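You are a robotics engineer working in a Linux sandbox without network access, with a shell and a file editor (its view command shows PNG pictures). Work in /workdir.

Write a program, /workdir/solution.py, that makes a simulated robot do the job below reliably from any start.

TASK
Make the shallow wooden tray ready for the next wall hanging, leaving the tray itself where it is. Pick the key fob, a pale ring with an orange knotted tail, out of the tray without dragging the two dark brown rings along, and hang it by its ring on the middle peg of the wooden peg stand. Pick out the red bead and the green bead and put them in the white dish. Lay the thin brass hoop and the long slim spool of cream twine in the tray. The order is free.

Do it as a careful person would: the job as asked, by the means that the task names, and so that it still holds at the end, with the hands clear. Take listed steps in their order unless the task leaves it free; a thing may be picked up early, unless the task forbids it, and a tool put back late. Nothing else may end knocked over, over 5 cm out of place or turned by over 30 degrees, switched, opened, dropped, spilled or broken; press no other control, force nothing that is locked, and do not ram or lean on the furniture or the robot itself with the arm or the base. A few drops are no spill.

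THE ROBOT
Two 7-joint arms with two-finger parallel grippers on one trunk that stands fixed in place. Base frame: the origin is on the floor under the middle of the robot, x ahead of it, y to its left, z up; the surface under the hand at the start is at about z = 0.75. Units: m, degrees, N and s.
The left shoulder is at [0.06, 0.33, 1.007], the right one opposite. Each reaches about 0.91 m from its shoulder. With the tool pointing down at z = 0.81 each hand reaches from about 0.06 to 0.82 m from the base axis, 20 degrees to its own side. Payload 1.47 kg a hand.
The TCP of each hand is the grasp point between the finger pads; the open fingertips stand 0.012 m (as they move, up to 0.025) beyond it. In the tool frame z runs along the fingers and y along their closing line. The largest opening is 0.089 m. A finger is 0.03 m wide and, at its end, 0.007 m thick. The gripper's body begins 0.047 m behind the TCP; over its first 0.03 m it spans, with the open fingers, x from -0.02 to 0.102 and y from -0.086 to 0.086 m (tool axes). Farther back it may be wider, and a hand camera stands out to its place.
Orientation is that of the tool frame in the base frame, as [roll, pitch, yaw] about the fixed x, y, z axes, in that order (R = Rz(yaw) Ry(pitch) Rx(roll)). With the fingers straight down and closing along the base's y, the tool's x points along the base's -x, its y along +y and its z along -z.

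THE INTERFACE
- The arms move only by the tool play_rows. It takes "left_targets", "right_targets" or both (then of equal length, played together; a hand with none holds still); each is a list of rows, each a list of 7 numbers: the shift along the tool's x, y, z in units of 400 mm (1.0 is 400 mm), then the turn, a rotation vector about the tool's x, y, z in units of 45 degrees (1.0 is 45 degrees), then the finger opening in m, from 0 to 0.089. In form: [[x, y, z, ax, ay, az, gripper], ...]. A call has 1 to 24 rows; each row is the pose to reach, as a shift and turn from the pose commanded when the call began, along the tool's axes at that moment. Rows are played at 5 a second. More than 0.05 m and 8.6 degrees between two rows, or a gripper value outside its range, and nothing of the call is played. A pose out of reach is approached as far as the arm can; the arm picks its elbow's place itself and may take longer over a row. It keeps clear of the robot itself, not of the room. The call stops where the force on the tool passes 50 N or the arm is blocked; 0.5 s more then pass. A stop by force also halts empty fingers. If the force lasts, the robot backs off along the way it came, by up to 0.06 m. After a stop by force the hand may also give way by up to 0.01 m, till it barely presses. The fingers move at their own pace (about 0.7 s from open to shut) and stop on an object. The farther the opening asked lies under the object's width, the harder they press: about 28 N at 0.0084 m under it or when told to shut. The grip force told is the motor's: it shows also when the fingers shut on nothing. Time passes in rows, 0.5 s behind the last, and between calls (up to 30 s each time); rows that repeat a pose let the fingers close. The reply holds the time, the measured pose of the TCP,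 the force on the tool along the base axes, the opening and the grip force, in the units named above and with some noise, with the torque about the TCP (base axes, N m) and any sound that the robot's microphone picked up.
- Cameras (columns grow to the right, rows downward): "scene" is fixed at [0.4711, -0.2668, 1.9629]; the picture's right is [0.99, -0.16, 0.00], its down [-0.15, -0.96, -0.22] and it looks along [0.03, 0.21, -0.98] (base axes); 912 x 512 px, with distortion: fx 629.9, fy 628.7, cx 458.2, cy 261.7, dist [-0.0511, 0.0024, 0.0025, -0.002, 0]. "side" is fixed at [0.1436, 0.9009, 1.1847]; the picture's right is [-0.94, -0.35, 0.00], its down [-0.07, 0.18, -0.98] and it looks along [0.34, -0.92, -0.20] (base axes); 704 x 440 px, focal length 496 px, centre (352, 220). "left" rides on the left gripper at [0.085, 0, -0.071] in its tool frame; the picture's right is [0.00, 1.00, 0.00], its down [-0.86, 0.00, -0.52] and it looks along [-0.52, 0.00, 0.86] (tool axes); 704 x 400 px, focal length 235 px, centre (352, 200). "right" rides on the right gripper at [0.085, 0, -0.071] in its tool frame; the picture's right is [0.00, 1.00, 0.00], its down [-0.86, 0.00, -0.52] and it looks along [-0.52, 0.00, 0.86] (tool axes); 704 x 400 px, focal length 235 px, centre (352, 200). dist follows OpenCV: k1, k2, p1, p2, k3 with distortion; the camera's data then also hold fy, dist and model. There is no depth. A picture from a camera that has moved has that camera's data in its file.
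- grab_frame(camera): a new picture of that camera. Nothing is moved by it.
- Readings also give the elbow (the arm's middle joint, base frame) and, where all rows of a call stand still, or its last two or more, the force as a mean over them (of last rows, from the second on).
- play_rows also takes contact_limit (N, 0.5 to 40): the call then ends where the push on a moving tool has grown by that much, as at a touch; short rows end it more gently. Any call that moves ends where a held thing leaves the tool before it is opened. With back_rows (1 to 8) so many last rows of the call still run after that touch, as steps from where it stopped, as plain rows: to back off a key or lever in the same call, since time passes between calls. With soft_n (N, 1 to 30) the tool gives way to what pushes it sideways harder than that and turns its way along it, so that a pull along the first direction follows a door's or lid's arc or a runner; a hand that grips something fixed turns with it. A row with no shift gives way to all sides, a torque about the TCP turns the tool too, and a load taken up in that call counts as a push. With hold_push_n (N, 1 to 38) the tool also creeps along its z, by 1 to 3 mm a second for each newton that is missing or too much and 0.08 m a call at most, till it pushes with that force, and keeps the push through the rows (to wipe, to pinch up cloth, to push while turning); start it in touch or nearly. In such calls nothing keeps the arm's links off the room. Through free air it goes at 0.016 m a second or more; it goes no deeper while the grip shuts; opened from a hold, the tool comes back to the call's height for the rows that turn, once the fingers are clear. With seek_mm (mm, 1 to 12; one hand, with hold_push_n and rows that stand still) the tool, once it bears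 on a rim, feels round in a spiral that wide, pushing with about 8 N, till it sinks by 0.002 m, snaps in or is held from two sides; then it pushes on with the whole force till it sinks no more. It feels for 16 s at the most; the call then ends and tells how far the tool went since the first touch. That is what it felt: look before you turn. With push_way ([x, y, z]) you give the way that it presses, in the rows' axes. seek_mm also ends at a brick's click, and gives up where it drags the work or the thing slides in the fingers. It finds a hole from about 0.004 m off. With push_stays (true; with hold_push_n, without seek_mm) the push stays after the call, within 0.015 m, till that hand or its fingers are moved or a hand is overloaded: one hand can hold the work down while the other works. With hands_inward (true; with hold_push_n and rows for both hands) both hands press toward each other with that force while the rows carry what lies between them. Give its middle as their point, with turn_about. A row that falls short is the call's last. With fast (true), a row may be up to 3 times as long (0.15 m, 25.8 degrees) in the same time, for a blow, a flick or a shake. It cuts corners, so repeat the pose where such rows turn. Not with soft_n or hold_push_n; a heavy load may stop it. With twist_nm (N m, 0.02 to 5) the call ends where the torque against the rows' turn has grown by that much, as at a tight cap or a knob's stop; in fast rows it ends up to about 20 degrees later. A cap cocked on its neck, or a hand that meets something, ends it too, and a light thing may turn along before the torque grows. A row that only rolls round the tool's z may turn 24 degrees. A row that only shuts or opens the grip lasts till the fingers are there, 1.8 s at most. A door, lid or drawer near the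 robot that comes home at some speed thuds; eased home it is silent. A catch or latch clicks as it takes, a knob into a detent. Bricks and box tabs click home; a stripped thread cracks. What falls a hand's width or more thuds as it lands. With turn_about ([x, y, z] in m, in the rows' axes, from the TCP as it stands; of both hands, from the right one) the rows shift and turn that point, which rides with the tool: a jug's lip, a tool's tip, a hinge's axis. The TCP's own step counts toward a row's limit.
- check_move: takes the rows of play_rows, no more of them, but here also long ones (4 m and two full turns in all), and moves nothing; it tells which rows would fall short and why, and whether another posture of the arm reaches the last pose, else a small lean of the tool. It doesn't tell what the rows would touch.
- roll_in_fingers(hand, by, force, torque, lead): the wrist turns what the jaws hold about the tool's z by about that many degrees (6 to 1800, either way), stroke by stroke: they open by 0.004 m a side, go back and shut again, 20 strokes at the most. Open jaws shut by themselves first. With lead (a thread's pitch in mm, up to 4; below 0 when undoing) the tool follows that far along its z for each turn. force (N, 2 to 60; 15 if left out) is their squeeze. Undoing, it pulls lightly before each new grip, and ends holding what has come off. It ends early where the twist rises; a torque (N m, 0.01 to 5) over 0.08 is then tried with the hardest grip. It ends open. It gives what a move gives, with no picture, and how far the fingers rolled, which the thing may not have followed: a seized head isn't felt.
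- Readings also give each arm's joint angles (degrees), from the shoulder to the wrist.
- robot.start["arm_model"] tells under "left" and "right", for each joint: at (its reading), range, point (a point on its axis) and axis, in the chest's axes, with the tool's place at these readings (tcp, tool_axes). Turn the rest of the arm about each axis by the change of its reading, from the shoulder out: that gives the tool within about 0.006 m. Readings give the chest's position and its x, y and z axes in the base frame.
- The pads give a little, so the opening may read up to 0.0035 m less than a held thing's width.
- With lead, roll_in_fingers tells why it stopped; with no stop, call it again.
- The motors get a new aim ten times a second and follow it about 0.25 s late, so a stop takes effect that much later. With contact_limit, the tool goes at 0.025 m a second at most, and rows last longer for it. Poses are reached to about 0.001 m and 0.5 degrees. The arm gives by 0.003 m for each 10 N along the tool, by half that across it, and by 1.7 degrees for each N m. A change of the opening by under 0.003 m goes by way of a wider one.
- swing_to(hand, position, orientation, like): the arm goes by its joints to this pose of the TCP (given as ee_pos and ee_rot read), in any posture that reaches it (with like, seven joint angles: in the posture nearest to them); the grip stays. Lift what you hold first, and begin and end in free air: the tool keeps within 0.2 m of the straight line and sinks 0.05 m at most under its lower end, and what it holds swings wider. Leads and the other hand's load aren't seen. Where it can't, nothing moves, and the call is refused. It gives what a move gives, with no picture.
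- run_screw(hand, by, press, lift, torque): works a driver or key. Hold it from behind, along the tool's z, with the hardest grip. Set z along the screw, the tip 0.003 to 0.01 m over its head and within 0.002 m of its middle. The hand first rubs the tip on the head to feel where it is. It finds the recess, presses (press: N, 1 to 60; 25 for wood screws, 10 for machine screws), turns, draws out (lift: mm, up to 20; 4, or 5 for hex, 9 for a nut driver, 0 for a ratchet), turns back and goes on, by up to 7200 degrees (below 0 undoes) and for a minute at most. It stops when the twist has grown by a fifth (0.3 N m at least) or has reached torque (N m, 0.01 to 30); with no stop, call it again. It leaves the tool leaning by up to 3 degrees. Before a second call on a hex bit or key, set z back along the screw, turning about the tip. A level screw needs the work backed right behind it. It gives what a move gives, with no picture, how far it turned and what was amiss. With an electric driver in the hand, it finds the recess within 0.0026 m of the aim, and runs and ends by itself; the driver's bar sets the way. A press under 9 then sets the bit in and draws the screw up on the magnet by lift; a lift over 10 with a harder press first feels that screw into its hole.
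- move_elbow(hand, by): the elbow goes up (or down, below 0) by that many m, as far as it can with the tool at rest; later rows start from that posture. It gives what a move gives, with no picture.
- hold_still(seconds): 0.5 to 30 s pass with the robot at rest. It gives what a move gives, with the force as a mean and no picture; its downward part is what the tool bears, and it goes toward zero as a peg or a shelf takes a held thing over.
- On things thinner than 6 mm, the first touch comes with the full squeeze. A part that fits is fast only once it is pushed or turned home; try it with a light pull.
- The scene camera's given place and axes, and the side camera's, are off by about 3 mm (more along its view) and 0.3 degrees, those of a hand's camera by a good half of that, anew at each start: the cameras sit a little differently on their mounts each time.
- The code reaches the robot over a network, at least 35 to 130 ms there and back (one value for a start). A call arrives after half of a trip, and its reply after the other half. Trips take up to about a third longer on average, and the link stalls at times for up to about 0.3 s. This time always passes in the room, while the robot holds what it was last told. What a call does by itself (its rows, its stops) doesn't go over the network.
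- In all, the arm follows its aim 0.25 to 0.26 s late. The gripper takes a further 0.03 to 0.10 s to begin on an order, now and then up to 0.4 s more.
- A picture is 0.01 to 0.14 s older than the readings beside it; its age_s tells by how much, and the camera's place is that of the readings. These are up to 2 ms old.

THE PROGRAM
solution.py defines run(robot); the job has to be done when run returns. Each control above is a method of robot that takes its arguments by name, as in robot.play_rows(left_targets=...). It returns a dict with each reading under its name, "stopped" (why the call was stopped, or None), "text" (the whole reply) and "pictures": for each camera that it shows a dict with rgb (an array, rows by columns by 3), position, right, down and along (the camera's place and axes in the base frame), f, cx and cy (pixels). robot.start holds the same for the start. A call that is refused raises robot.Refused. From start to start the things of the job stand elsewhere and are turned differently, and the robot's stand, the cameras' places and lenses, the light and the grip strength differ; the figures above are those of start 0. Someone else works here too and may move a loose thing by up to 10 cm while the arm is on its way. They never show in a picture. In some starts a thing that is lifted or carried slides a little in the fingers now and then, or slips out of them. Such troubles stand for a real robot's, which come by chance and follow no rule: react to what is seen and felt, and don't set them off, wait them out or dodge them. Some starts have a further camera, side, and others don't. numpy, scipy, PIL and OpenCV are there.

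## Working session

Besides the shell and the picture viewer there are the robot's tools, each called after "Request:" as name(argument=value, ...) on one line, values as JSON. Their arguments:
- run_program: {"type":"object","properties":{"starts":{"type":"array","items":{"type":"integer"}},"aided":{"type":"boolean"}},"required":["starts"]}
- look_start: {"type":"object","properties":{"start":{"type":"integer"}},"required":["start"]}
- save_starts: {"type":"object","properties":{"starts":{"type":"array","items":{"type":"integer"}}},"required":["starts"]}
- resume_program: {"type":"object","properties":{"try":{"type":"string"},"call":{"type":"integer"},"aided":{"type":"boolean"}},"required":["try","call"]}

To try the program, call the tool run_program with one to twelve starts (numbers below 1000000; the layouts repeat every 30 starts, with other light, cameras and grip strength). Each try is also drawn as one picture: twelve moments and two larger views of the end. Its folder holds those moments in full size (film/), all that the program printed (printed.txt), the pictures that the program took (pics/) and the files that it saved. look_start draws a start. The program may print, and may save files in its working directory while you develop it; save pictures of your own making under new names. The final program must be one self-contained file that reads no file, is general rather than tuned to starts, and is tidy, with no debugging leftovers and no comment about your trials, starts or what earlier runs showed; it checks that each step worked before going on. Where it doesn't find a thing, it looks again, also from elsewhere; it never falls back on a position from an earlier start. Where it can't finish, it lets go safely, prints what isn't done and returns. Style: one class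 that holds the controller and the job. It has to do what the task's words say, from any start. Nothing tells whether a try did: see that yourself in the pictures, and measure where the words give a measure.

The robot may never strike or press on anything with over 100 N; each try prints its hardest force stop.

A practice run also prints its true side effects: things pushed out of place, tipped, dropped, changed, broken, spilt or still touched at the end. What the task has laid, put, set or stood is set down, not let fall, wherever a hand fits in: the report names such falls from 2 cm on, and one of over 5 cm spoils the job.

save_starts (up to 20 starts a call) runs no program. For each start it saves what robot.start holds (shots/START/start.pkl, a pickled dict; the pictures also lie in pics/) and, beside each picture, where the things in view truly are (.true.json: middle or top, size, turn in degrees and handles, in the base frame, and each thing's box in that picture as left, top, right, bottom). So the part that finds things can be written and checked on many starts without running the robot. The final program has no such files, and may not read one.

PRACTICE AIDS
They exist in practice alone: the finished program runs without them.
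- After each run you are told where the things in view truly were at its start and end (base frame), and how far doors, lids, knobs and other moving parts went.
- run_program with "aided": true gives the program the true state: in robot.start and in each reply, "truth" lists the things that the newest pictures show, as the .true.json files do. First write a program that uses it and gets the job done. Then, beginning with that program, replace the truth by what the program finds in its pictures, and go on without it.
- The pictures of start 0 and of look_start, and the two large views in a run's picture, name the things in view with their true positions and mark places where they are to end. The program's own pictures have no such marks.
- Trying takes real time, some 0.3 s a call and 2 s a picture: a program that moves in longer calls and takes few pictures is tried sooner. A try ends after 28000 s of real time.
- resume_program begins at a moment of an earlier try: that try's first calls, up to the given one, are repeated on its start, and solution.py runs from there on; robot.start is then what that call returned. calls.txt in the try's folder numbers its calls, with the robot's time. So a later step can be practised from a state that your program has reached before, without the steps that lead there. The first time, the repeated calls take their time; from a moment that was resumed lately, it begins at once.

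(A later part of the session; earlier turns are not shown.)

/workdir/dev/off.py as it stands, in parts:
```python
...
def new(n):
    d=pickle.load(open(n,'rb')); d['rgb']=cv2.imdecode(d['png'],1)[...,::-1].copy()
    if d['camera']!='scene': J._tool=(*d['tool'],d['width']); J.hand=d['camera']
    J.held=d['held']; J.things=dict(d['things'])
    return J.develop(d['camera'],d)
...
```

```bash
cd /workdir/dev; sed -n 330,620p job.py
```

```text
        self.held.update(offset=(found[0]['at'] - complex(x, y)) / unit(heading), angle=found[0]['angle'] - heading)

    # ------------------------------------------------------------------ planning

    def outline(self, name):
        return self.things[name]['at'] + OUTLINES[name] * unit(self.things[name]['angle'])

    def inside(self, name, places, half):
        local = (places - self.things[name]['at']) / unit(self.things[name]['angle'])
        return (abs(local.real) < half[0]) & (abs(local.imag) < half[1])

    def ground(self, place):
        """The height of what a thing at this place lies on."""
        if 'tray' in self.things and self.inside('tray', place, TRAY_INNER):
            return FLOOR
        if 'dish' in self.things and abs(place - self.things['dish']['at']) < DISH_RADIUS:
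            return FLOOR
        return PLATE_TOP if self.inside('stand', place, (0.088, 0.16)) else TABLE

    def intrusion(self, place, gap):
        """The shift by which a place lies nearer than gap to the stand's front."""
        stand = self.things['stand']
        local = (place - stand['at']) / unit(stand['angle'])
        return max(local.real + gap, 0) * (abs(local.imag) < 0.27) * unit(stand['angle'])

    def nearer_hand(self, place):
        return 'left' if place.imag > 0.15 else 'right'

    def hand_for(self, name, place):
        """The dish and the peg are the right hand's work, as far as it reaches."""
        if kind(name) not in ('hoop', 'spool') and abs(place - self.shoulder['right']) < 0.7:
            return 'right'
        return self.nearer_hand(place)

    def outward(self, place, hand=None):
        return bearing(place - self.shoulder[hand or self.hand])

    def headings(self, place, first, spacing):
        """Evenly spaced headings, held to what the wrist can take at this place."""
        outward = self.outward(place)
        return outward + np.clip(bearing(unit(np.arange(0, 360, spacing) + first - outward)), -WRIST_RANGE, WRIST_RANGE)

    @staticmethod
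    def clearance(obstacles, places, enough):
        """The least distance of each row of places from the obstacles, counted up to enough."""
        tree = spatial.cKDTree(xyz(obstacles, 0))
        return np.minimum(tree.query(xyz(places, 0), distance_upper_bound=enough)[0].min(-1), enough)

    def room(self, obstacles, places, heading, opening, enough):
        """The room left round the fingers, and between the upper hand and the stand."""
        places = np.atleast_1d(places)[:, None]
        pads = opening / 2 + np.array([0, 0.011])
        fingers = grid(np.linspace(-0.015, 0.015, 5), np.r_[pads, -pads])
        body = np.r_[grid((-0.04, 0.04), (-0.09, -0.04, 0, 0.04, 0.09)), grid((0.08, 0.125), (-0.04, 0, 0.04))]
        stand = self.things['stand']
        posts = stand['at'] + grid((0, 0.022), (-0.136, -0.114, 0.114, 0.136)) * unit(stand['angle'])
        return np.minimum(self.clearance(obstacles, places + fingers * unit(heading), enough),
                          self.clearance(posts, places + body * unit(heading), enough + 0.03) - 0.03)

    def obstacles(self, *ignored):
        return np.concatenate([self.outline(name) for name in self.things
                               if name not in ignored and not (name == 'fob' and self.on_peg)])

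    def plan_grasp(self, name, near=None):
        """The heading and the side from which the fingers have the most room, with little turning.

        The hoop is best taken so that it points to the tray's free end: it creeps out of the pads on a long way.
        """
        thing, grip = self.things[name], GRIPS[kind(name)]
        obstacles, wish = self.obstacles(name), self.outward(thing['at']) if near is None else near
        free_end = sum(self.things['tray']['at'] - self.things[ring]['at'] for ring in DARK_RINGS if ring in self.things)

        def worth(way):
            heading, reach = way[0], way[1] * unit(way[0])
            room = self.room(obstacles, thing['at'] - reach, heading, grip['opening'], 0.015)[0]
            return (room + 0.4 * (name == 'hoop') * (reach * np.conj(free_end)).real
                    - abs(heading - wish) * (1e-4 if name == 'spool' else 2e-5))

        headings = self.headings(thing['at'], thing['angle'], {'fob': 360, 'spool': 180}.get(name, 10))
        return max(((heading, offset) for heading in headings for offset in grip['offsets']), key=worth)

    def plan_spot(self, middles, contents, enough):
        """Where and how to set the held thing down, so that it and the opening fingers have room.

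        The spool has to cross the hoop: with one end inside it, it still rests on the tray's floor.
        """
        name, offset = self.held['name'], self.held['offset']
        obstacles = np.r_[self.obstacles('hoop'), contents]
        shape = OUTLINES[name] if name != 'hoop' else np.r_[OUTLINES[name], circle(0.03, count=12)]
        rings = [self.things[ring]['at'] for ring in DARK_RINGS if ring in self.things]
        plans, now = [], self.stance(self.hand)[3]
        for heading in self.headings(middles.mean(), now, 4 if name == 'spool' else 15):
            way, places = unit(heading + self.held['angle']), middles - offset * unit(heading)
            worth = np.minimum(self.clearance(obstacles, middles[:, None] + shape * way, enough),
                               self.room(obstacles, places, heading, GRIPS[kind(name)]['release'], enough))
            if name == 'hoop' and rings:
                worth += 0.05 * abs(middles[:, None] - rings).min(1)
            elif name == 'spool' and 'hoop' in self.things:
                ends = middles[:, None] + np.array([-1, 1]) * SPOOL_HALF * way
                worth -= 0.05 * abs(ends - self.things['hoop']['at']).min(1)
            else:
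                worth -= 0.01 * abs(middles - middles.mean())
            plans.append((worth.max() - 1e-5 * abs(heading - now), places[worth.argmax()], heading))
        return max(plans, key=lambda plan: plan[0])[1:]

    # ------------------------------------------------------------------ moving

    def pose(self, hand):
        return (np.array(self.reading[hand + '_ee_pos']),
                Rotation.from_euler('xyz', self.reading[hand + '_ee_rot'], degrees=True).as_matrix())

    def width(self, hand):
        return self.reading[hand + '_width']

    def stance(self, hand):
        """The commanded pose as x, y, z, heading and tilt, the heading counted the way the wrist is wound."""
        position, axes = self.commanded[hand]
        outward = self.outward(complex(*position[:2]), hand)
        heading = outward + bearing(1j * complex(*axes[:2, 1]) / unit(outward))
        return np.r_[position, heading, math.degrees(math.atan2(axes[2, 0], -axes[2, 2]))]

    def move(self, hand, place=None, z=None, heading=None, tilt=None, step=0.04, still=1, **options):
        """Go in a straight line and stand for some rows. Tells whether a touch ended the move."""
        wanted = ((None, None) if place is None else (place.real, place.imag)) + (z, heading, tilt)
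        end = np.array([old if new is None else new for old, new in zip(self.stance(hand), wanted)])

        def rows_left(step):
            return max(math.dist(self.stance(hand)[:3], end[:3]) / step, math.dist(self.stance(hand)[3:], end[3:]) / 7.5)

        while True:
            before = rows_left(0.03)
            steps = [*np.linspace(self.stance(hand), end, math.ceil(rows_left(step)) + 1)[1:], *[end] * still] or [end]
            if self.play(hand, [(q[:3], attitude(*q[3:])) for q in steps[:24]], **options):
                return True
            if len(steps) <= 24 and rows_left(0.03) < 0.3:
                return False
            if rows_left(0.03) > before - 0.1:
                raise RuntimeError('the arm does not reach that far')

    def play(self, hand, poses, **options):
        position, axes = self.commanded[hand]
        rows = [np.r_[axes.T @ (point - position) / 0.4, Rotation.from_matrix(axes.T @ turn).as_rotvec(degrees=True) / 45,
                      self.opening[hand]].tolist() for point, turn in poses]
        self.reading = self.robot.play_rows(**{hand + '_targets': rows}, **options)
        stop, (position, axes) = self.reading['stopped'] or '', self.pose(hand)
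        if not stop and math.dist(position, poses[-1][0]) < 0.012:
            position = (position + poses[-1][0]) / 2
            axes = Rotation.from_matrix([axes, poses[-1][1]]).mean().as_matrix()
        self.commanded[hand] = position, axes
        touched, slipped = 'as was asked' in stop, 'left the tool' in stop
        if self.held and slipped:
            self.forget_hold()
            raise RuntimeError('it slipped out of the fingers')
        if self.held:
            self.check_hold()
        if stop and not touched and not slipped:
            raise RuntimeError(stop)
        return touched

    def set_opening(self, hand, opening):
        self.opening[hand] = min(opening, OPEN)
        self.move(hand, still=5)

    def lower(self, hand, z):
        """Sink ever more slowly to z or to a touch; gives the height reached."""
        if not self.move(hand, z=z + 0.016, step=0.005, still=0, contact_limit=2):
            self.move(hand, z=z, step=0.0025, still=0, contact_limit=2)
        return self.pose(hand)[0][2]

    def travel(self, hand, place, z, heading, tilt, still=2):
        """Go over the things on the table, and come to rest."""
        if self.stance(hand)[2] < self.carry_height() - 0.005:
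            self.move(hand, z=self.carry_height(), step=0.012)
        self.move(hand, place, z, heading, tilt, step=0.035 if self.held else 0.04, still=still)

    def use(self, hand):
        """Only one hand is out at a time."""
        if self.hand not in (hand, None):
            self.travel(self.hand, REST[self.hand], OVERHEAD, 0, 15)
        self.hand = hand
        return hand

    # ------------------------------------------------------------------ looking for things

    def look(self, camera):
        return self.develop(camera, self.robot.grab_frame(camera=camera)['pictures'][camera])

    def view(self, target, z, tilt=25):
        """A picture that shows the target just over the fingers, taken clear of the stand."""
        target -= self.intrusion(target, 0.1)
        heading, distance = self.outward(target), abs(target - self.shoulder[self.hand])
        tilt *= np.interp(distance, (0.26, 0.4), (0, 1))
        ahead, _, rise = attitude(0, tilt) @ CAMERA
        back = ahead + (z + rise - TRAY_RIM) * math.tan(math.radians(tilt - 15))
        if not self.held:
            self.opening[self.hand] = OPEN
        self.travel(self.hand, target - back * unit(heading), z, heading, tilt)
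        return self.look(self.hand)

    def find(self, name, pic, near, half, ground=None):
        """Poses within half of near at which the picture may show the thing, the best first."""
        ground = self.ground(near) if ground is None else ground
        found = {'stand': lambda: self.find_stand([pic], near, half),
                 'tray': lambda: self.find_tray(pic, near, half),
                 'dish': lambda: self.find_dish(pic, near, half),
                 'bead': lambda: self.find_bead(pic, near, half, ground, red=name == 'red bead'),
                 'fob': lambda: self.find_fob(pic, near, half, ground),
                 'hoop': lambda: self.find_hoop(pic, near, half, ground),
                 'spool': lambda: self.find_spool(pic, near, half, ground)}[kind(name)]()
        return [thing for thing in found if abs(thing['at'] - near) < 1.42 * half]

    def spot(self, name, pic, near, half):
        """Note the thing's pose if the picture clearly shows it, and tell whether it does."""
        found = self.find(name, pic, near, half)
        seen = bool(found) and found[0]['score'] >= SURE[kind(name)]
        if seen:
            self.things[name] = found[0]
        return seen

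    def guesses(self, name):
        """Places worth a close look: where the thing was, then what ever wider views suggest."""
        def hints(pics, near, half):
            found = sorted((thing for pic in pics for thing in self.find(name, pic, near, half)),
                           key=lambda thing: -thing['score'])
            places = []
            for thing in found:
                if thing['score'] > 0.4 * SURE[kind(name)] and all(abs(thing['at'] - place) > 0.12 for place in places):
                    places.append(thing['at'])
            return places[:3]

        if name in self.things:
            last = self.things[name]['at']
            yield last
            yield from hints([self.view(last, HIGH_VIEW)], last, 0.25)
        else:
            yield from hints(self.overview, WORK_MIDDLE, WORK_HALF)
        for lookout in LOOKOUTS:
            self.use(self.nearer_hand(lookout))
            self.opening[self.hand] = OPEN
            self.travel(self.hand, lookout, OVERHEAD, 0, 30)
            yield from hints([self.look(self.hand)], WORK_MIDDLE, WORK_HALF)
        self.use(None)
        yield from hints([self.look('scene')], WORK_MIDDLE, WORK_HALF)

    def locate(self, name):
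        """Search until the thing is seen from close by, and take stock of what lies round it."""
        for guess in self.guesses(name):
            for _ in range(3):
                if not 0.17 < abs(guess - self.shoulder[self.hand_for(name, guess)]) < 0.85:
                    break
                self.use(self.hand_for(name, guess))
                pic = self.view(guess, LOW_VIEW)
                found = self.find(name, pic, guess, 0.12)
                if not found or found[0]['score'] < 0.6 * SURE[kind(name)]:
                    break
                if abs(found[0]['at'] - guess) > 0.04:
                    guess = found[0]['at']
                elif found[0]['score'] < SURE[kind(name)]:
                    break
                else:
                    self.things[name] = found[0]
                    return self.take_stock(pic, name)
        raise LookupError(f'the {name} is nowhere to be seen')

    def take_stock(self, pic, name):
        def close(other):
            return other in self.things and abs(self.things[other]['at'] - self.things[name]['at']) < 0.15

        for vessel in ('dish', 'tray'):
            if vessel != name and close(vessel):
                self.spot(vessel, pic, self.things[vessel]['at'], 0.1)
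        if close('tray'):
            self.find_rings(pic)
            for other in ('red bead', 'green bead', 'fob'):
                if other != name and (other not in self.things or close(other)):
                    self.spot(other, pic, self.things['tray']['at'], 0.12)

    # ------------------------------------------------------------------ pictures

    @staticmethod
    def project(pic, points):
        """Pixel columns and rows of points in the base frame."""
        rel = points - pic['position']
        depth = rel @ pic['along']
        x, y = (rel @ pic[axis] / np.maximum(depth, 0.01) for axis in ('right', 'down'))
        if 'dist' in pic:
            k1, k2, p1, p2, k3 = pic['dist']
            r2 = np.minimum(x * x + y * y, 2.0)
            gain = 1 + r2 * (k1 + r2 * (k2 + r2 * k3))
            x, y = (x * gain + 2 * p1 * x * y + p2 * (r2 + 2 * x * x),
                    y * gain + 2 * p2 * x * y + p1 * (r2 + 2 * y * y))
```

```bash
cd /workdir/dev; sed -n 620,900p job.py; cat debug.py; cat off.py; cat build.sh; cat t11.py; cat pm.py
```

```text
                    y * gain + 2 * p2 * x * y + p1 * (r2 + 2 * y * y))
        columns = np.where(depth > 0.01, pic['f'] * x + pic['cx'] - 0.5, -1e4)
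        return columns, pic.get('fy', pic['f']) * y + pic['cy'] - 0.5

    def develop(self, camera, pic):
        """Add the picture's Lab colours and a mask of what the gripper leaves free."""
        pic = dict(pic, lab=cv2.cvtColor(pic['rgb'].astype(np.float32) / 255, cv2.COLOR_RGB2Lab),
                   free=np.ones(pic['rgb'].shape[:2], np.uint8))
        if camera in HANDS:
            position, axes = pic['tool'] = self.pose(camera)
            tip, pad = fingertip(self.width(camera)) + 0.002, self.width(camera) / 2 - 0.002
            profile = ((pad, tip), (pad + 0.012, tip), (pad + 0.024, -0.015), (pad, -0.05), (pad + 0.06, -0.05))
            for sides in ([(-1, 1)] if self.held else [(-1,), (1,)]):
                corners = np.array([(x, side * y, z) for side in sides for x in (-0.018, 0.018) for y, z in profile])
                pixels = np.stack(self.project(pic, position + corners @ axes.T), -1)
                cv2.fillConvexPoly(pic['free'], cv2.convexHull(np.int32(pixels)), 0)
            pic['free'][-40:] = 0
        return pic

    def top_view(self, pic, z, middle, half, step):
        """The picture resampled onto the level plane at height z: columns along x, rows along y."""
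        line = np.arange(-round(half / step), round(half / step) + 1) * step
        places = middle + line[None, :] + 1j * line[:, None]
        u, v = np.float32(self.project(pic, xyz(places, z)))
        return dict(places=places, step=step, seen=cv2.remap(pic['free'], u, v, cv2.INTER_NEAREST),
                    lab=cv2.remap(pic['lab'], u, v, cv2.INTER_LINEAR, borderMode=cv2.BORDER_REPLICATE))

    @staticmethod
    def sample(view, layer, places):
        cells = (np.atleast_1d(places) - view['places'][0, 0]) / view['step']
        return ndimage.map_coordinates(layer, [cells.imag, cells.real], order=1)

    @staticmethod
    def slope(image):
        return (cv2.Sobel(image, -1, 1, 0) + 1j * cv2.Sobel(image, -1, 0, 1)) / 8

    def edges(self, lab, seen, blur=1.0, faint=1.5, spread=1.0):
        """Edge normals with doubled angle: length 1 on a clear edge of either sign, 0 on plain ground."""
        slope = self.slope(cv2.GaussianBlur(lab, (0, 0), blur))
        field = (slope ** 2).sum(-1) / ((abs(slope) ** 2).sum(-1) + faint ** 2)
        return ndimage.gaussian_filter(field * cv2.erode(seen, np.ones((5, 5), np.uint8)), spread)

    @staticmethod
    def redness(lab):
        """About 40 on the red bead, 25 on the fob's tail, 10 on dark wood, 0 on other wood, -25 on green."""
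        return (lab[..., 1] - 0.3 * np.where(lab[..., 1] > 0, abs(lab[..., 2]), 0)) * 70 / (lab[..., 0] + 16)

    @staticmethod
    def chroma(lab):
        return np.hypot(lab[..., 1], lab[..., 2]) * 70 / (lab[..., 0] + 16)

    @staticmethod
    def climb(score, first, steps):
        """Maximise score from first on; gives the parameters and their score."""
        simplex = np.vstack([np.zeros(len(first)), np.eye(len(first))])
        fit = optimize.minimize(lambda q: -score(first + q * steps), simplex[0], method='Nelder-Mead',
                                options=dict(initial_simplex=simplex, xatol=0.05, fatol=1e-3))
        return first + fit.x * steps, -fit.fun

    def match(self, view, layer, points, weights, angles=(0,), count=1):
        """The best poses of a weighted point pattern on a layer; on an edge layer weights are normals squared."""
        spin = 2 if np.iscomplexobj(layer) else 0
        layer, step = layer * view['seen'], view['step']
        reach = int(abs(points).max() / step) + 2

        def sweep(angle, part):
            cells = np.round(points * unit(angle) / step) + reach * (1 + 1j)
            kernel = np.zeros((2 * reach + 1, 2 * reach + 1), np.float32)
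            np.add.at(kernel, (cells.imag.astype(int), cells.real.astype(int)), part(weights * unit(spin * angle)))
            return cv2.filter2D(np.float32(part(layer)), -1, kernel, borderType=cv2.BORDER_CONSTANT)

        def score(pose):
            values = self.sample(view, layer, complex(*pose[:2]) + points * unit(pose[2]))
            return (values * np.conj(weights * unit(spin * pose[2]))).real.sum()

        maps = [sweep(angle, np.real) + (sweep(angle, np.imag) if spin else 0) for angle in angles]
        best, turn = np.max(maps, 0), np.argmax(maps, 0)
        peaks = np.flatnonzero(best == ndimage.maximum_filter(best, int(0.04 / step)))
        found = []
        for peak in peaks[np.argsort(-best.flat[peaks])[:count]]:
            place = view['places'].flat[peak]
            (x, y, angle), value = self.climb(score, np.array([place.real, place.imag, angles[turn.flat[peak]]]),
                                              np.array([step, step, 1.5]))
            seen = np.average(self.sample(view, view['seen'], x + 1j * y + points * unit(angle)), weights=abs(weights))
            found.append(dict(at=x + 1j * y, angle=angle, evidence=value, score=value / max(seen, 0.7)))
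        return sorted(found, key=lambda thing: -thing['evidence'])

    def match_circles(self, view, radii, count=1, faint=1.5):
        points = circle(*radii)
        return self.match(view, self.edges(view['lab'], view['seen'], faint=faint), points,
                          (points / abs(points)) ** 2 / len(points), count=count)

    def match_lines(self, pic, field, points, tangents):
        """How well lines in space (the last axis but one) lie along the edges of a picture."""
        u, v = self.project(pic, points)
        u2, v2 = self.project(pic, points + 1e-3 * tangents)
        normals = 1j * np.exp(1j * np.arctan2(v2 - v, u2 - u))
        agree = (ndimage.map_coordinates(field, [v, u], order=1) * np.conj(normals) ** 2).real
        return agree.mean(-1) / np.maximum(ndimage.map_coordinates(pic['free'], [v, u], order=0).mean(-1), 0.7)

    # ------------------------------------------------------------------ recognising things

    def find_tray(self, pic, near, half):
        view = self.top_view(pic, TRAY_RIM, near, half + 0.15, 0.002 if half < 0.2 else 0.003)
        points = np.r_[rectangle(TRAY_OUTER), rectangle(TRAY_INNER)]
        return self.match(view, self.edges(view['lab'], view['seen']), points,
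                          np.repeat([-1, 1, -1, 1], 48) / len(points) + 0j, np.arange(0, 180, 3), 3)

    def find_dish(self, pic, near, half):
        view = self.top_view(pic, DISH_RIM, near, half + 0.09, 0.002)
        grey = np.float32(self.chroma(view['lab']) < 15)
        return [dish for dish in self.match_circles(view, [DISH_RADIUS], 3)
                if self.sample(view, grey, dish['at'] + circle(0.07)).mean() > 0.5]

    def dish_contents(self, pic):
        """Places in the dish that are not seen to be white."""
        dish = self.things['dish']['at']
        view = self.top_view(pic, FLOOR + BEAD_RADIUS, dish, DISH_FLAT, 0.0015)
        lab, within = view['lab'], abs(view['places'] - dish) < DISH_FLAT
        white = np.median(lab[within], 0)
        taken = (self.chroma(lab - white * (0, 1, 1)) > 9) | (lab[..., 0] < 0.4 * white[0]) | (view['seen'] == 0)
        return view['places'][within & ndimage.binary_opening(taken, iterations=2)]

    def find_rings(self, pic):
        """Note the two dark rings in the tray."""
        view = self.top_view(pic, FLOOR + RING_TUBE, self.things['tray']['at'], 0.16, 0.001)
        light = cv2.GaussianBlur(np.log(view['lab'][..., 0] + 8), (0, 0), 1.5)
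        size = np.ones((17, 17), np.uint8)
        dark = np.clip(cv2.morphologyEx(light, cv2.MORPH_BLACKHAT, size) / 0.4, 0, 1)
        found = [(name, ring) for name, radius in DARK_RINGS.items() for ring in
                 self.match(view, dark, circle(radius, radius - 0.01, radius + 0.01), np.repeat([1, -0.5, -0.5], 72) / 72, count=2)]
        noted = {}
        for name, ring in sorted(found, key=lambda pair: -pair[1]['score']):
            if (ring['evidence'] > SURE['ring'] and self.inside('tray', ring['at'], np.subtract(TRAY_INNER, 0.018))
                    and all(abs(ring['at'] - other['at']) > 0.03 for other in noted.values())):
                noted.setdefault(name, ring)
        self.things.update(noted)

    def find_hoop(self, pic, near, half, ground):
        view = self.top_view(pic, ground + 0.002, near, half + 0.07, 0.001 if half < 0.2 else 0.002)
        yellow = cv2.GaussianBlur(view['lab'][..., 2] - 2 * view['lab'][..., 1], (0, 0), 1)
        size = 2 * round(0.006 / view['step']) + 1
        wire = np.clip(cv2.morphologyEx(yellow, cv2.MORPH_TOPHAT, np.ones((size, size), np.uint8)) / 8 - 0.25, 0, 1)
        return self.match(view, cv2.GaussianBlur(wire, (0, 0), 1), circle(*HOOP_RADIUS + np.array([0, -0.007, 0.007])),
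                          np.repeat([1, -0.5, -0.5], 72) / 72, count=2)

    def find_bead(self, pic, near, half, ground, red):
        view = self.top_view(pic, ground + 0.011, near, half + 0.03, 0.001 if half < 0.2 else 0.002)
        redness = cv2.GaussianBlur(self.redness(view['lab']), (0, 0), 1)
        paint = np.clip((redness - 20) / 12 if red else (-redness - 8) / 8, 0, 1) * (view['lab'][..., 0] > 8)
        found = self.match(view, paint, circle(0.005, 0.009, 0.026), np.repeat([0.5, 0.5, -2], 72) / 72, count=2)
        for bead in found:
            cells = view['places'][(paint > 0.5) & (abs(view['places'] - bead['at']) < 0.024)]
            if len(cells) > 5:
                middle = cv2.minAreaRect(np.float32(xyz(cells, 0)[:, :2] * 1000))[0]
                bead['at'] = complex(*middle) / 1000
        return found

    def find_fob(self, pic, near, half, ground):
        """The pose is the ring's middle and the way from the tail to the ring."""
        view = self.top_view(pic, ground + 0.005, near, half + 0.12, 0.001 if half < 0.2 else 0.002)
        orange = cv2.GaussianBlur(np.clip((self.redness(view['lab']) - 9) / 8, 0, 1), (0, 0), 0.002 / view['step'])
        along = np.linspace(-0.038, 0.038, 20)
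        points = np.r_[grid(along, (-0.004, 0.004)), grid(along, (-0.016, 0.016))]
        found = []
        for tail in self.match(view, orange, points, np.repeat([1, -1], 40) / 40, np.arange(0, 180, 6), 3):
            for end in (-1, 1):
                guess = tail['at'] + end * (TAIL_END + RING_RADIUS - RING_TUBE) / 2 * unit(tail['angle'])
                spot = self.top_view(pic, ground + 0.005, guess, 0.042, 0.001)
                ring = self.match_circles(spot, (RING_RADIUS - RING_TUBE, RING_RADIUS + RING_TUBE), faint=1.0)[0]
                if np.median(self.sample(spot, self.redness(spot['lab']), ring['at'] + circle(RING_RADIUS))) < 5:
                    found.append(dict(at=ring['at'], angle=bearing(ring['at'] - tail['at']),
                                      score=math.sqrt(max(tail['score'], 0) * max(ring['score'], 0))))
        return sorted(found, key=lambda thing: -thing['score'])

    def find_held_ring(self, pic):
        """The middle of the held fob's ring in the tool frame. The grip narrows the ring as it does the tail."""
        position, axes = pic['tool']
        rims = circle(RING_RADIUS - RING_TUBE, RING_RADIUS + RING_TUBE)
        narrow = (1, min(self.width(self.hand) / TAIL_WIDTH, 1), 1)
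        points, tangents = xyz(rims, 0) * narrow, xyz(1j * rims / abs(rims), 0) * narrow

        def score(field, middles):
            return self.match_lines(pic, field, position + (middles[..., None, :] + points) @ axes.T, tangents @ axes.T)

        coarse, fine = (self.edges(pic['lab'], pic['free'], blur, faint, blur) for blur, faint in ((3.0, 0.5), (1.5, 0.8)))
        middles = np.mgrid[0.02:0.08:0.002, -0.016:0.017:0.002, -0.005:0.046:0.005].reshape(3, -1).T
        middle = middles[score(coarse, middles).argmax()]
        for field in (coarse, fine):
            middle, value = self.climb(lambda q: score(field, q), middle, np.array([0.001, 0.001, 0.002]))
        if value < 0.25:
            self.put_back()
            raise RuntimeError('the ring does not stand upright over the fingers')
        return middle

    def tail_under_peg(self, pic):
        """How clearly a narrow orange strip hangs under the middle peg."""
        stand, orange = self.things['stand'], np.float32(self.redness(pic['lab']) > 11)
        places = stand['at'] + (np.arange(-0.014, 0.015, 0.002)[:, None] + (0, -0.025, 0.025)) * 1j * unit(stand['angle'])
        u, v = self.project(pic, xyz(places[..., None] - 0.03 * unit(stand['angle']), PEG_HEIGHT - np.linspace(0.05, 0.11, 30)))
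        return (ndimage.map_coordinates(orange, [v, u], order=1).mean(-1) @ (1, -0.5, -0.5)).max()

    def find_spool(self, pic, near, half, ground):
        """The spool is a bar of cream windings that run across it; they are too fine to be seen from afar."""
        if pic['position'][2] > TABLE + 0.3:
            return self.find_cord_heaps(pic, near, half)
        view = self.top_view(pic, ground + 0.028, near, half + 0.1, 0.0007)
        light, soft = view['lab'][..., 0], cv2.GaussianBlur(view['lab'], (0, 0), 2.5)
        cream = (self.chroma(soft) < 16) & (soft[..., 0] > 0.4 * ndimage.maximum_filter(soft[..., 0], 31))
        slope = self.slope(cv2.GaussianBlur(light - soft[..., 0], (0, 0), 0.7)) * ndimage.minimum_filter(cream, 7)
        stripes = ndimage.gaussian_filter(slope ** 2, 3.5) / (ndimage.gaussian_filter(abs(slope) ** 2, 3.5) + 1.5)
        stripes = (stripes / np.maximum(abs(stripes), 0.5))[::3, ::3]
        view = dict(places=view['places'][::3, ::3], seen=view['seen'][::3, ::3], step=3 * view['step'])
        along, across = np.linspace(-0.074, 0.074, 38), np.linspace(-0.011, 0.011, 5)
        parts = ((grid(along, across), 1.0), (grid(0.8 * along, (-0.022, -0.018, 0.018, 0.022)), -0.3),
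                 (grid((-0.092, -0.085, 0.085, 0.092), across), -0.15))
        return self.match(view, stripes, np.concatenate([points for points, _ in parts]),
                          np.concatenate([np.full(len(points), weight / len(points)) for points, weight in parts]),
                          np.arange(0, 180, 6), 2)

    def find_cord_heaps(self, pic, near, half):
        """Places that look like bunched cream cord; they are hints and never count as a sighting."""
        view = self.top_view(pic, TABLE + 0.02, near, half, 0.003)
        light = view['lab'][..., 0]
        grain = abs(light - cv2.medianBlur(light, 5)) + abs(light - cv2.GaussianBlur(light, (0, 0), 2))
        cream = (self.chroma(view['lab']) < 20) & (cv2.GaussianBlur(light, (0, 0), 3) > 30)
        heap = cv2.GaussianBlur(np.minimum(grain, 8) * cv2.erode(cream * view['seen'], np.ones((5, 5))), (0, 0), 8)
        peaks = np.flatnonzero((heap == ndimage.maximum_filter(heap, 50)) & (heap > 1))
        return [dict(at=view['places'].flat[peak], angle=0, score=SURE['spool'] * (0.4 + heap.flat[peak] / 16))
                for peak in peaks[np.argsort(-heap.flat[peaks])]]

    def find_stand(self, pics, near, half):
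        """The pose is the root of the middle peg and the way from its tip to its root."""
        low, high = TABLE + 0.361, TABLE + 0.406
        lines = [((0, -0.15, z), (0, 0.15, z), 16) for z in (low, high)]
        lines += [((x, -0.16, PLATE_TOP), (x, 0.16, PLATE_TOP), 8) for x in (-0.088, 0.072)]
        for s in (-1, 1):
            lines += [((0, s * 0.15, low), (0, s * 0.15, high), 10),
                      ((-0.088, s * 0.16, PLATE_TOP), (0.072, s * 0.16, PLATE_TOP), 6),
                      ((0, s * 0.136, PLATE_TOP), (0, s * 0.136, low), 12),
                      ((0.022, s * 0.114, PLATE_TOP), (0.022, s * 0.114, low), 12)]
        points = np.vstack([np.linspace(a, b, count + 2)[1:-1] for a, b, count in lines])
        tangents = np.vstack([np.tile(np.subtract(b, a) / math.dist(a, b), (count, 1)) for a, b, count in lines])

        def score(fields, places, angle):
            body, ways = (xyz((v[:, 0] + 1j * v[:, 1]) * unit(angle), v[:, 2]) for v in (points, tangents))
            return np.mean([self.match_lines(pic, field, xyz(places, 0)[..., None, :] + body, ways)
                            for pic, field in zip(pics, fields)], 0)

        coarse, fine = ([self.edges(pic['lab'], pic['free'], blur, faint, blur) for pic in pics]
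                        for blur, faint in ((2.0, 0.7), (1.0, 1.5)))
        line = np.arange(-half, half + 1e-6, 0.008 if half > 0.05 else 0.003)
        places, angles = near + grid(line, line), np.arange(-30, 31, 6)
        scores = np.array([score(coarse, places, angle) for angle in angles])
        found = []
        for turn, cell in zip(*np.unravel_index(np.argsort(-scores, None)[:6], scores.shape)):
            pose = np.array([places[cell].real, places[cell].imag, angles[turn]])
            for fields in (coarse, fine):
                pose, value = self.climb(lambda q: score(fields, complex(*q[:2]), q[2]), pose, np.array([0.003, 0.003, 2]))
            found.append(dict(at=complex(*pose[:2]), angle=pose[2], score=value))
        return sorted(found, key=lambda thing: -thing['score'])


def run(robot):
    TrayJob(robot).run()


# ---- development wrapper (not part of the final program)
import pickle, time, traceback, glob, os
NAMES = {'tray': 'ring tray', 'dish': 'bead dish', 'stand': 'middle peg', 'hoop': 'brass hoop', 'spool': 'twine spool',
         'fob': 'knotted key fob', 'red bead': 'wooden bead', 'green bead': 'wooden bead',
         'large ring': 'large wooden ring', 'small ring': 'small wooden ring'}


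def true_pose(truth, name, near):
    c = []
    for t in truth or []:
        if t['name'] == NAMES[name] and ('centre' in t or name == 'stand'):
            p = t.get('centre', t.get('top'))
            at, ang = complex(*p[:2]), t.get('yaw', 0)
            if name == 'stand': at, ang = at + 0.033, 0
            if name == 'fob': ang += 90; at += 0.041 * unit(ang)
            c.append((at, ang, p[2]))
    return min(c, key=lambda q: abs(q[0] - near)) if c else None


class Debug(TrayJob):
    count = 0
    log = []
    seen_truth = {}

    def note_truth(self, truth, tag):
        for t in truth or []:
            if 'centre' in t and t['name'] in NAMES.values() and t['name'] != 'wooden bead':
                old = self.seen_truth.get(t['name'])
                if old and math.dist(old, t['centre']) > 0.003 and not (self.held and NAMES[self.held['name']] == t['name']):
                    print('   TRUTH', tag, t['name'], old, '->', t['centre'], 'yaw', t.get('yaw'), 'tilt', t.get('tilt'))
                self.seen_truth[t['name']] = t['centre']

    def develop(self, camera, pic):
        pic = super().develop(camera, pic)
        pic['n'], pic['truth'] = camera, self.robot.start.get('truth')
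        return pic

    def look(self, camera):
        r = self.robot.grab_frame(camera=camera)
        pic = self.develop(camera, r['pictures'][camera])
        self.count += 1
        pic['n'], pic['truth'] = self.count, r.get('truth')
        self.note_truth(pic['truth'], f'pic {self.count}')
        keep = {k: v for k, v in pic.items() if k not in ('lab', 'rgb', 'free')}
        keep.update(camera=camera, width=self.width(camera) if camera in HANDS else None, held=self.held and dict(self.held),
                    things=dict(self.things), png=cv2.imencode('.png', pic['rgb'][..., ::-1])[1])
        pickle.dump(keep, open(f'v{self.count:03d}.pkl', 'wb'))
        print(f'  pic {self.count} {camera}')
        return pic

    def err(self, name, pic, thing):
        t = true_pose(pic['truth'], name, thing['at'])
        if not t: return f"{thing['at']:.3f} a={thing['angle']:.0f} s={thing['score']:.2f}"
        e = (thing['at'] - t[0]) * 1000
        return f"e=({e.real:.1f},{e.imag:.1f}) a={thing['angle']:.0f}/{t[1]:.0f} s={thing['score']:.2f}"

    def find(self, name, pic, near, half, ground=None):
        t0 = time.process_time()
        found = super().find(name, pic, near, half, ground)
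        self.log.append((pic['n'], name, near, half, self.ground(near) if ground is None else ground))
        pickle.dump(self.log, open('finds.pkl', 'wb'))
        print(f"    find {name} in {pic['n']} half {half}:", ' | '.join(self.err(name, pic, f) for f in found[:2]), f'{time.process_time() - t0:.1f}s')
        return found

    def find_rings(self, pic):
        super().find_rings(pic)
        print('    rings', [self.err(n, pic, self.things[n]) for n in DARK_RINGS if n in self.things])

    def find_held_ring(self, pic):
        ring = super().find_held_ring(pic)
        print('    held ring', np.round(ring * 1000, 1), [(t['centre'], t.get('yaw'), t.get('tilt')) for t in pic['truth'] or [] if t['name'] == NAMES['fob']])
        return ring

    def tail_under_peg(self, pic):
        v = super().tail_under_peg(pic)
        print(f'    tail {v:.2f}')
        return v

    def play(self, hand, poses, **options):
        try:
            return super().play(hand, poses, **options)
        finally:
            r = self.reading
            e = (self.pose(hand)[0] - poses[-1][0]) * 1000
            print(f"  t={r['t']:.1f} {hand[0]} n={len(poses)} {np.round(self.stance(hand), 3).tolist()} e={np.round(e, 1).tolist()} w={r[hand + '_width']} F={r[hand + '_force']} j={[round(j) for j in r[hand + '_joint angles']]}",
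                  options or '', (r['stopped'] or '')[:90], r.get('sound') or r.get('sounds') or '')
            if 'heard' in r['text'] or 'sound' in r['text']: print('   ', [l for l in r['text'].splitlines() if 'heard' in l or 'sound' in l])

    def put_away(self, name):
        print('==', name)
        return super().put_away(name)

    def survey(self):
        self.note_truth(self.robot.start.get('truth'), 'start')
        super().survey()


def run(robot):
    for f in glob.glob('v[0-9][0-9][0-9].pkl'): os.remove(f)
    Debug(robot).run()
import sys, pickle, glob, time
sys.path.insert(0,'/workdir/dev')
from data import *
import importlib, job
from job import *
class Off(TrayJob):
    def __init__(self): self.things={}; self.held=None; self.hand='right'; self.on_peg=False; self.shoulder={'left':0.06+0.33j,'right':0.06-0.33j}
    def pose(self,hand): return self._tool[0],self._tool[1]
    def width(self,hand): return self._tool[2]
    def put_back(self): pass
J=Off()
def old(n,w=0.089,held=None):
    d=pickle.load(open(n,'rb')); p=d['pic']
    y=p['right']; z=0.518*-p['down']+0.855*p['along']; z=np.cross(np.cross(y,z),y); z/=np.linalg.norm(z); x=np.cross(y,z); R=np.c_[x,y,z]
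    J._tool=(p['position']-R@[0.0853,0,-0.0704],R,w); J.held=held; return J.develop('left',p)
def new(n):
    d=pickle.load(open(n,'rb')); d['rgb']=cv2.imdecode(d['png'],1)[...,::-1].copy()
    if d['camera']!='scene': J._tool=(*d['tool'],d['width']); J.hand=d['camera']
    J.held=d['held']; J.things=dict(d['things'])
    return J.develop(d['camera'],d)
def show(f,t): return ' '.join(f"({(g['at']-t).real*1000:.1f},{(g['at']-t).imag*1000:.1f}) {g['angle']:.1f} s={g['score']:.2f}" for g in f[:2])
#!/bin/sh
cd /workdir/dev && if [ "$1" = final ]; then cp job.py ../solution.py; else cat job.py debug.py > ../solution.py; fi; python3 -m py_compile ../solution.py && rm -rf ../__pycache__
from off import *
import sys
def overlay(n, at, ang, col, im=None):
    pic=new(n)
    if im is None: im=cv2.resize(pic['rgb'][...,::-1],None,fx=2,fy=2,interpolation=cv2.INTER_CUBIC)
    low, high = TABLE + 0.361, TABLE + 0.406
    lines = [((0, -0.15, z), (0, 0.15, z)) for z in (low, high)]
    lines += [((x, -0.16, PLATE_TOP), (x, 0.16, PLATE_TOP)) for x in (-0.088, 0.072)]
    for s in (-1, 1):
        lines += [((0, s * 0.15, low), (0, s * 0.15, high)),((-0.088, s * 0.16, PLATE_TOP), (0.072, s * 0.16, PLATE_TOP)),((0, s * 0.136, PLATE_TOP), (0, s * 0.136, low)),((0.022, s * 0.114, PLATE_TOP), (0.022, s * 0.114, low))]
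    for y in (-0.1,0,0.1): lines+=[((0,y,PEG_HEIGHT),(-0.07,y,PEG_HEIGHT))]
    for a,b in lines:
        v=np.linspace(a,b,12); P=xyz(at+(v[:,0]+1j*v[:,1])*unit(ang),v[:,2]); u,w=J.project(pic,P)
        for x,y in zip(u,w): cv2.circle(im,(int(2*x+1),int(2*y+1)),2,col,-1)
    return im
ims=[overlay(f'../runs/017_start1/v{n:03d}.pkl',0.758-0.13j,0,(255,0,0)) for n in (13,14)]
cv2.imwrite('m1.png',np.vstack(ims))
d=pickle.load(open('../runs/017_start1/v014.pkl','rb'))
for t in d['truth']:
    if 'peg' in t['name']: print(t)
import sys, pickle, cv2, glob
from mont import mont
run=glob.glob(f'/workdir/runs/{sys.argv[1]}')[0]
ns=[int(a) for a in sys.argv[4:]]
mont([cv2.imdecode(pickle.load(open(f'{run}/v{n:03d}.pkl','rb'))['png'],1) for n in ns],'/workdir/dev/m1.png',int(sys.argv[2]),float(sys.argv[3]),ns)
```

```bash
cd /workdir/dev; python3 t11.py; ls ../runs; grep -n "stand\|held ring\|pic " ../runs/017_start1/printed.txt | sed -n 1,80p; cat data.py truth.py
```

```text
{'name': 'middle peg', 'top': [0.725, -0.13, 1.138], 'size': [0.01, 0.066], 'yaw': -90.0}
{'name': 'peg stand', 'centre': [0.75, -0.13, 0.952], 'size': [0.32, 0.16, 0.405], 'yaw': -90.0, 'tilt': 0, 'foot_top_z': [0.75, 1.155]}
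003_start0
004_start0
005_start0
006_start0
007_start0
008_start0
009_start0
010_start0
011_start1
011_start2
011_start3
011_start4
012_start2
012_start4
013_start1
013_start2
013_start3
014_start1
014_start2
015_start1
015_start2
016_start1
016_start2
016_start4
017_start1
017_start2
8:  pic 1 right
13:  pic 2 right
21:  pic 3 right
28:  pic 4 right
36:  pic 5 right
44:  pic 6 right
49:  pic 7 right
56:  pic 8 right
64:  pic 9 right
72:  pic 10 right
77:  pic 11 right
82:  pic 12 right
91:  pic 13 right
92:    find stand in 13 half 0.13: e=(5.0,-1.6) a=0/0 s=0.67 | e=(5.0,-1.7) a=0/0 s=0.67 1.5s
93:    held ring [46.3  0.8 20.6] [([0.538, -0.13, 1.096], -90.0, 90)]
95:  pic 14 right
96:    find stand in 14 half 0.02: e=(3.8,-7.1) a=3/0 s=0.57 | e=(3.9,-7.2) a=3/0 s=0.57 0.7s
97:    held ring [47.4  0.9 21.5] [([0.634, -0.13, 1.097], -90.0, 91)]
103:  pic 15 right
104:    find stand in 15 half 0.13: e=(4.6,0.6) a=-2/0 s=0.67 | e=(4.6,0.6) a=-2/0 s=0.67 1.8s
105:    held ring [46.5  1.1 20.7] [([0.543, -0.151, 1.095], -86.0, 91)]
107:  pic 16 right
108:    find stand in 16 half 0.02: e=(4.2,-5.6) a=3/0 s=0.59 | e=(4.2,-5.7) a=3/0 s=0.59 0.7s
109:    held ring [47.8  1.  22.1] [([0.632, -0.123, 1.095], -92.0, 90)]
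115:  pic 17 right
116:    find stand in 17 half 0.13: e=(4.0,0.9) a=-2/0 s=0.66 | e=(4.1,0.9) a=-2/0 s=0.66 1.6s
117:    held ring [46.5  1.1 20.3] [([0.541, -0.147, 1.094], -87.0, 91)]
119:  pic 18 right
120:    find stand in 18 half 0.02: e=(4.2,-4.0) a=2/0 s=0.58 | e=(4.2,-3.9) a=2/0 s=0.58 0.7s
121:    held ring [47.6  0.6 21. ] [([0.633, -0.121, 1.095], -92.0, 91)]
128:   TRUTH pic 19 knotted key fob [0.633, -0.121, 1.095] -> [0.733, -0.131, 1.079] yaw -88.0 tilt 90
129:  pic 19 right
130:    find stand in 19 half 0.12: e=(4.1,-3.6) a=1/0 s=0.67 | e=(4.0,-3.6) a=1/0 s=0.67 1.4s
136:  pic 20 right
139:  pic 21 right
148:  pic 22 right
158:   TRUTH pic 23 brass hoop [0.357, -0.045, 0.792] -> [0.356, -0.048, 0.758] yaw -93.0 tilt 0
159:  pic 23 right
168:  pic 24 left
171:  pic 25 left
174:  pic 26 left
182:  pic 27 left
185:  pic 28 left
188:  pic 29 left
197:   TRUTH pic 30 twine spool [0.36, -0.037, 0.975] -> [0.716, 0.325, 0.772] yaw 65.0 tilt 92
198:  pic 30 right
206:  pic 31 left
209:  pic 32 left
221:   TRUTH pic 33 twine spool [0.716, 0.325, 0.772] -> [0.661, 0.263, 0.774] yaw 72.0 tilt 87
222:  pic 33 left
225:  pic 34 left
237:   TRUTH pic 35 twine spool [0.661, 0.263, 0.774] -> [0.638, 0.235, 0.774] yaw 83.0 tilt 91
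238:  pic 35 left
241:  pic 36 left
249:  pic 37 left
252:  pic 38 left
265:   TRUTH pic 39 twine spool [0.372, -0.032, 0.849] -> [0.641, 0.235, 0.773] yaw 88.0 tilt 93
266:  pic 39 left
269:  pic 40 left
280:   TRUTH pic 41 twine spool [0.641, 0.235, 0.773] -> [0.641, 0.241, 0.773] yaw 87.0 tilt 93
281:  pic 41 left
284:  pic 42 left
292:  pic 43 left
295:  pic 44 left
308:   TRUTH pic 45 twine spool [0.366, -0.032, 0.853] -> [0.638, 0.229, 0.773] yaw 83.0 tilt 93
309:  pic 45 left
312:  pic 46 left
320:  pic 47 left
323:  pic 48 left
336:   TRUTH pic 49 twine spool [0.366, -0.03, 0.851] -> [0.633, 0.22, 0.773] yaw 83.0 tilt 93
337:  pic 49 left
340:  pic 50 left
348:  pic 51 left
351:  pic 52 left
364:   TRUTH pic 53 twine spool [0.367, -0.029, 0.851] -> [0.632, 0.208, 0.773] yaw 81.0 tilt 93
365:  pic 53 left
370:  pic 54 right
376:  pic 55 right
377:    find stand in 55 half 0.12: e=(3.8,-3.8) a=1/0 s=0.65 | e=(3.7,-3.9) a=1/0 s=0.65 0.8s
381:  pic 56 right
import glob, pickle, numpy as np, sys
sys.path.insert(0,'/workdir/dev')
from truth import *
from scipy.spatial.transform import Rotation as Rot
def tool(r,h): return np.array(r[h+'_ee_pos']), Rot.from_euler('xyz', r[h+'_ee_rot'], degrees=True).as_matrix(), r[h+'_width']
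def tget(T,name): return [t for t in T if t['name']==name and ('centre' in t or name=='middle peg')]
def cpx(t): c=t.get('centre',t.get('top')); return c[0]+1j*c[1]
import json,glob,pickle
def truth(s):
    T={}
    for f in glob.glob(f'/workdir/shots/{s}/pics/*.true.json'):
        for t in json.load(open(f))['things']:
            T[(t['name'],tuple(t.get('centre',t.get('top'))))]=t
    return list(T.values())
def start(s): return pickle.load(open(f'/workdir/shots/{s}/start.pkl','rb'))
```

View /workdir/dev/m1.png

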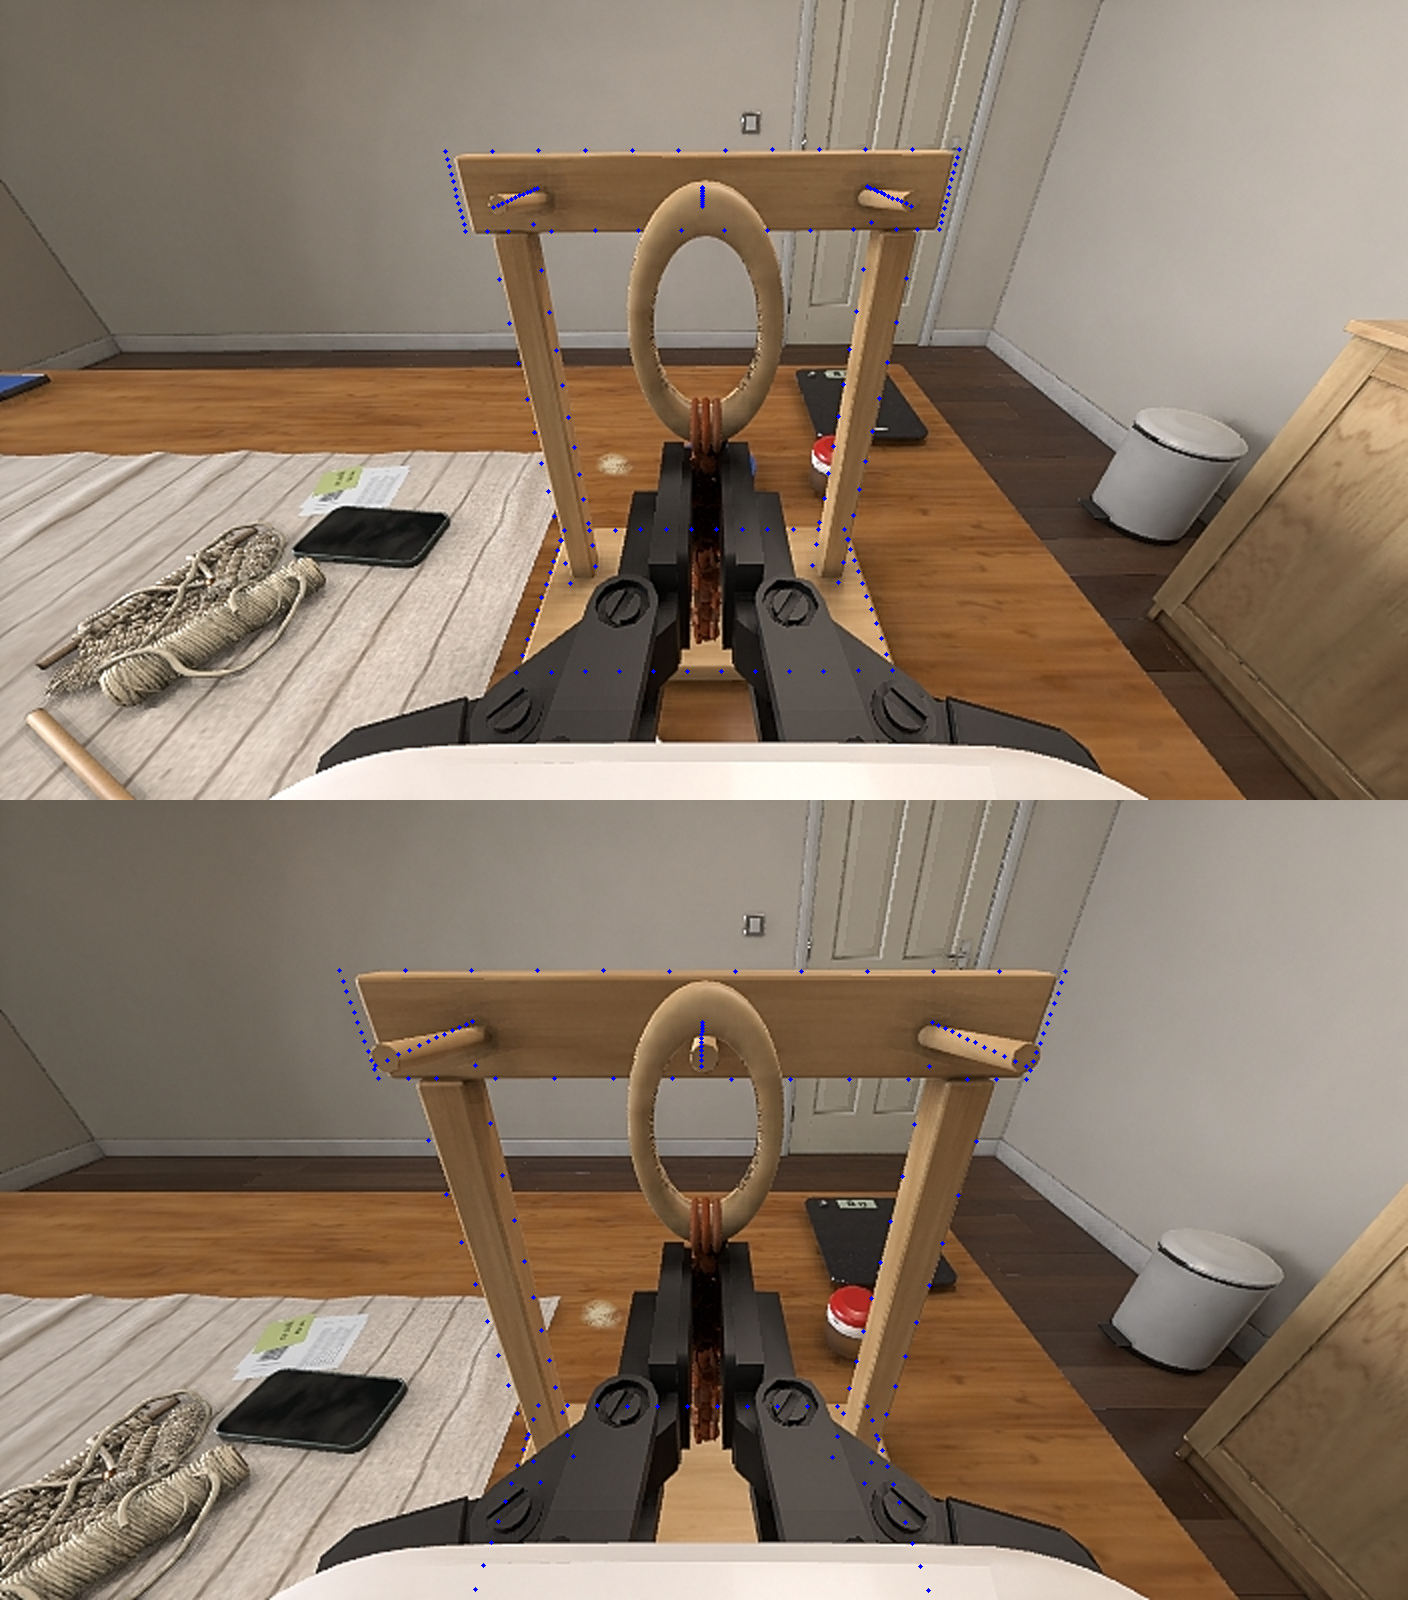

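```bash
cd /workdir/dev; cat > t12.py <<'EOF'
from off import *
def back(n, uv):
    pic=new(n); u,v=uv
    d=pic['along']+pic['right']*(u+0.5-pic['cx'])/pic['f']+pic['down']*(v+0.5-pic['cy'])/pic['f']
    return pic['position'], d/np.linalg.norm(d)
def tri(obs):
    A=np.zeros((3,3)); b=np.zeros(3)
    for p,d in obs:
        M=np.eye(3)-np.outer(d,d); A+=M; b+=M@p
    return np.linalg.solve(A,b)
f='../runs/017_start1/v%03d.pkl'
pts={'tipL':((497,204),(385,1056)),'tipR':((906,200),(1026,1056)),'rootL':((543,198),(478,1034)),'rootR':((865,197),(926,1034)),
 'barTL':((455,158),(356,979)),'barTR':((953,152),(1055,977)),'barBL':((472,232),(391,1078)),'barBR':((937,229),(1021,1078)),
 'postL_out':((494,236),(417,1084)),'postL_in':((527,236),(461,1084)),'postL_inback':((543,234),(487,1080))}
for k,(a,b) in pts.items():
    o=[back(f%13,((a[0]-1)/2,(a[1]-1)/2)),back(f%14,((b[0]-1)/2,(b[1]-801)/2))]
    P=tri(o); print(k,np.round((P-[0.758,-0.13,0.75])*1000,1))
for n in (13,14): print(new(f%n)['position'])
for r in ('017_start1','017_start2','006_start0'):
    print(r, sorted(glob.glob(f'../runs/{r}/v*.pkl'))[-1])
EOF
python3 t12.py; grep -n "stand" ../runs/017_start2/printed.txt
```

```text
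tipL [-63.  100.8 386.9]
tipR [-74.6 -95.3 389.9]
rootL [ -6.1  95.8 381.7]
rootR [   9.5 -102.6  379.1]
barTL [  5.4 147.8 402.2]
barTR [   2.2 -147.8  404.1]
barBL [ 10.  150.8 358.4]
barBR [   6.6 -151.5  359.9]
postL_out [  0.5 133.1 358.1]
postL_in [ -1.2 111.5 358.5]
postL_inback [ 11.6 105.2 356.8]
[ 0.4479 -0.1306  1.1738]
[ 0.5432 -0.1311  1.1755]
017_start1 ../runs/017_start1/v057.pkl
017_start2 ../runs/017_start2/v062.pkl
006_start0 ../runs/006_start0/v039.pkl
91:    find stand in 13 half 0.13: e=(3.8,2.1) a=-3/0 s=0.71 | e=(3.9,2.0) a=-3/0 s=0.71 1.5s
95:    find stand in 14 half 0.02: e=(3.2,0.2) a=-1/0 s=0.61 | e=(3.2,0.2) a=-1/0 s=0.61 0.8s
105:    find stand in 15 half 0.12: e=(4.3,-1.3) a=0/0 s=0.72 | e=(4.2,-1.3) a=0/0 s=0.72 1.5s
419:    find stand in 60 half 0.12: e=(4.4,-2.1) a=1/0 s=0.69 | e=(4.5,-2.0) a=1/0 s=0.69 1.1s
```

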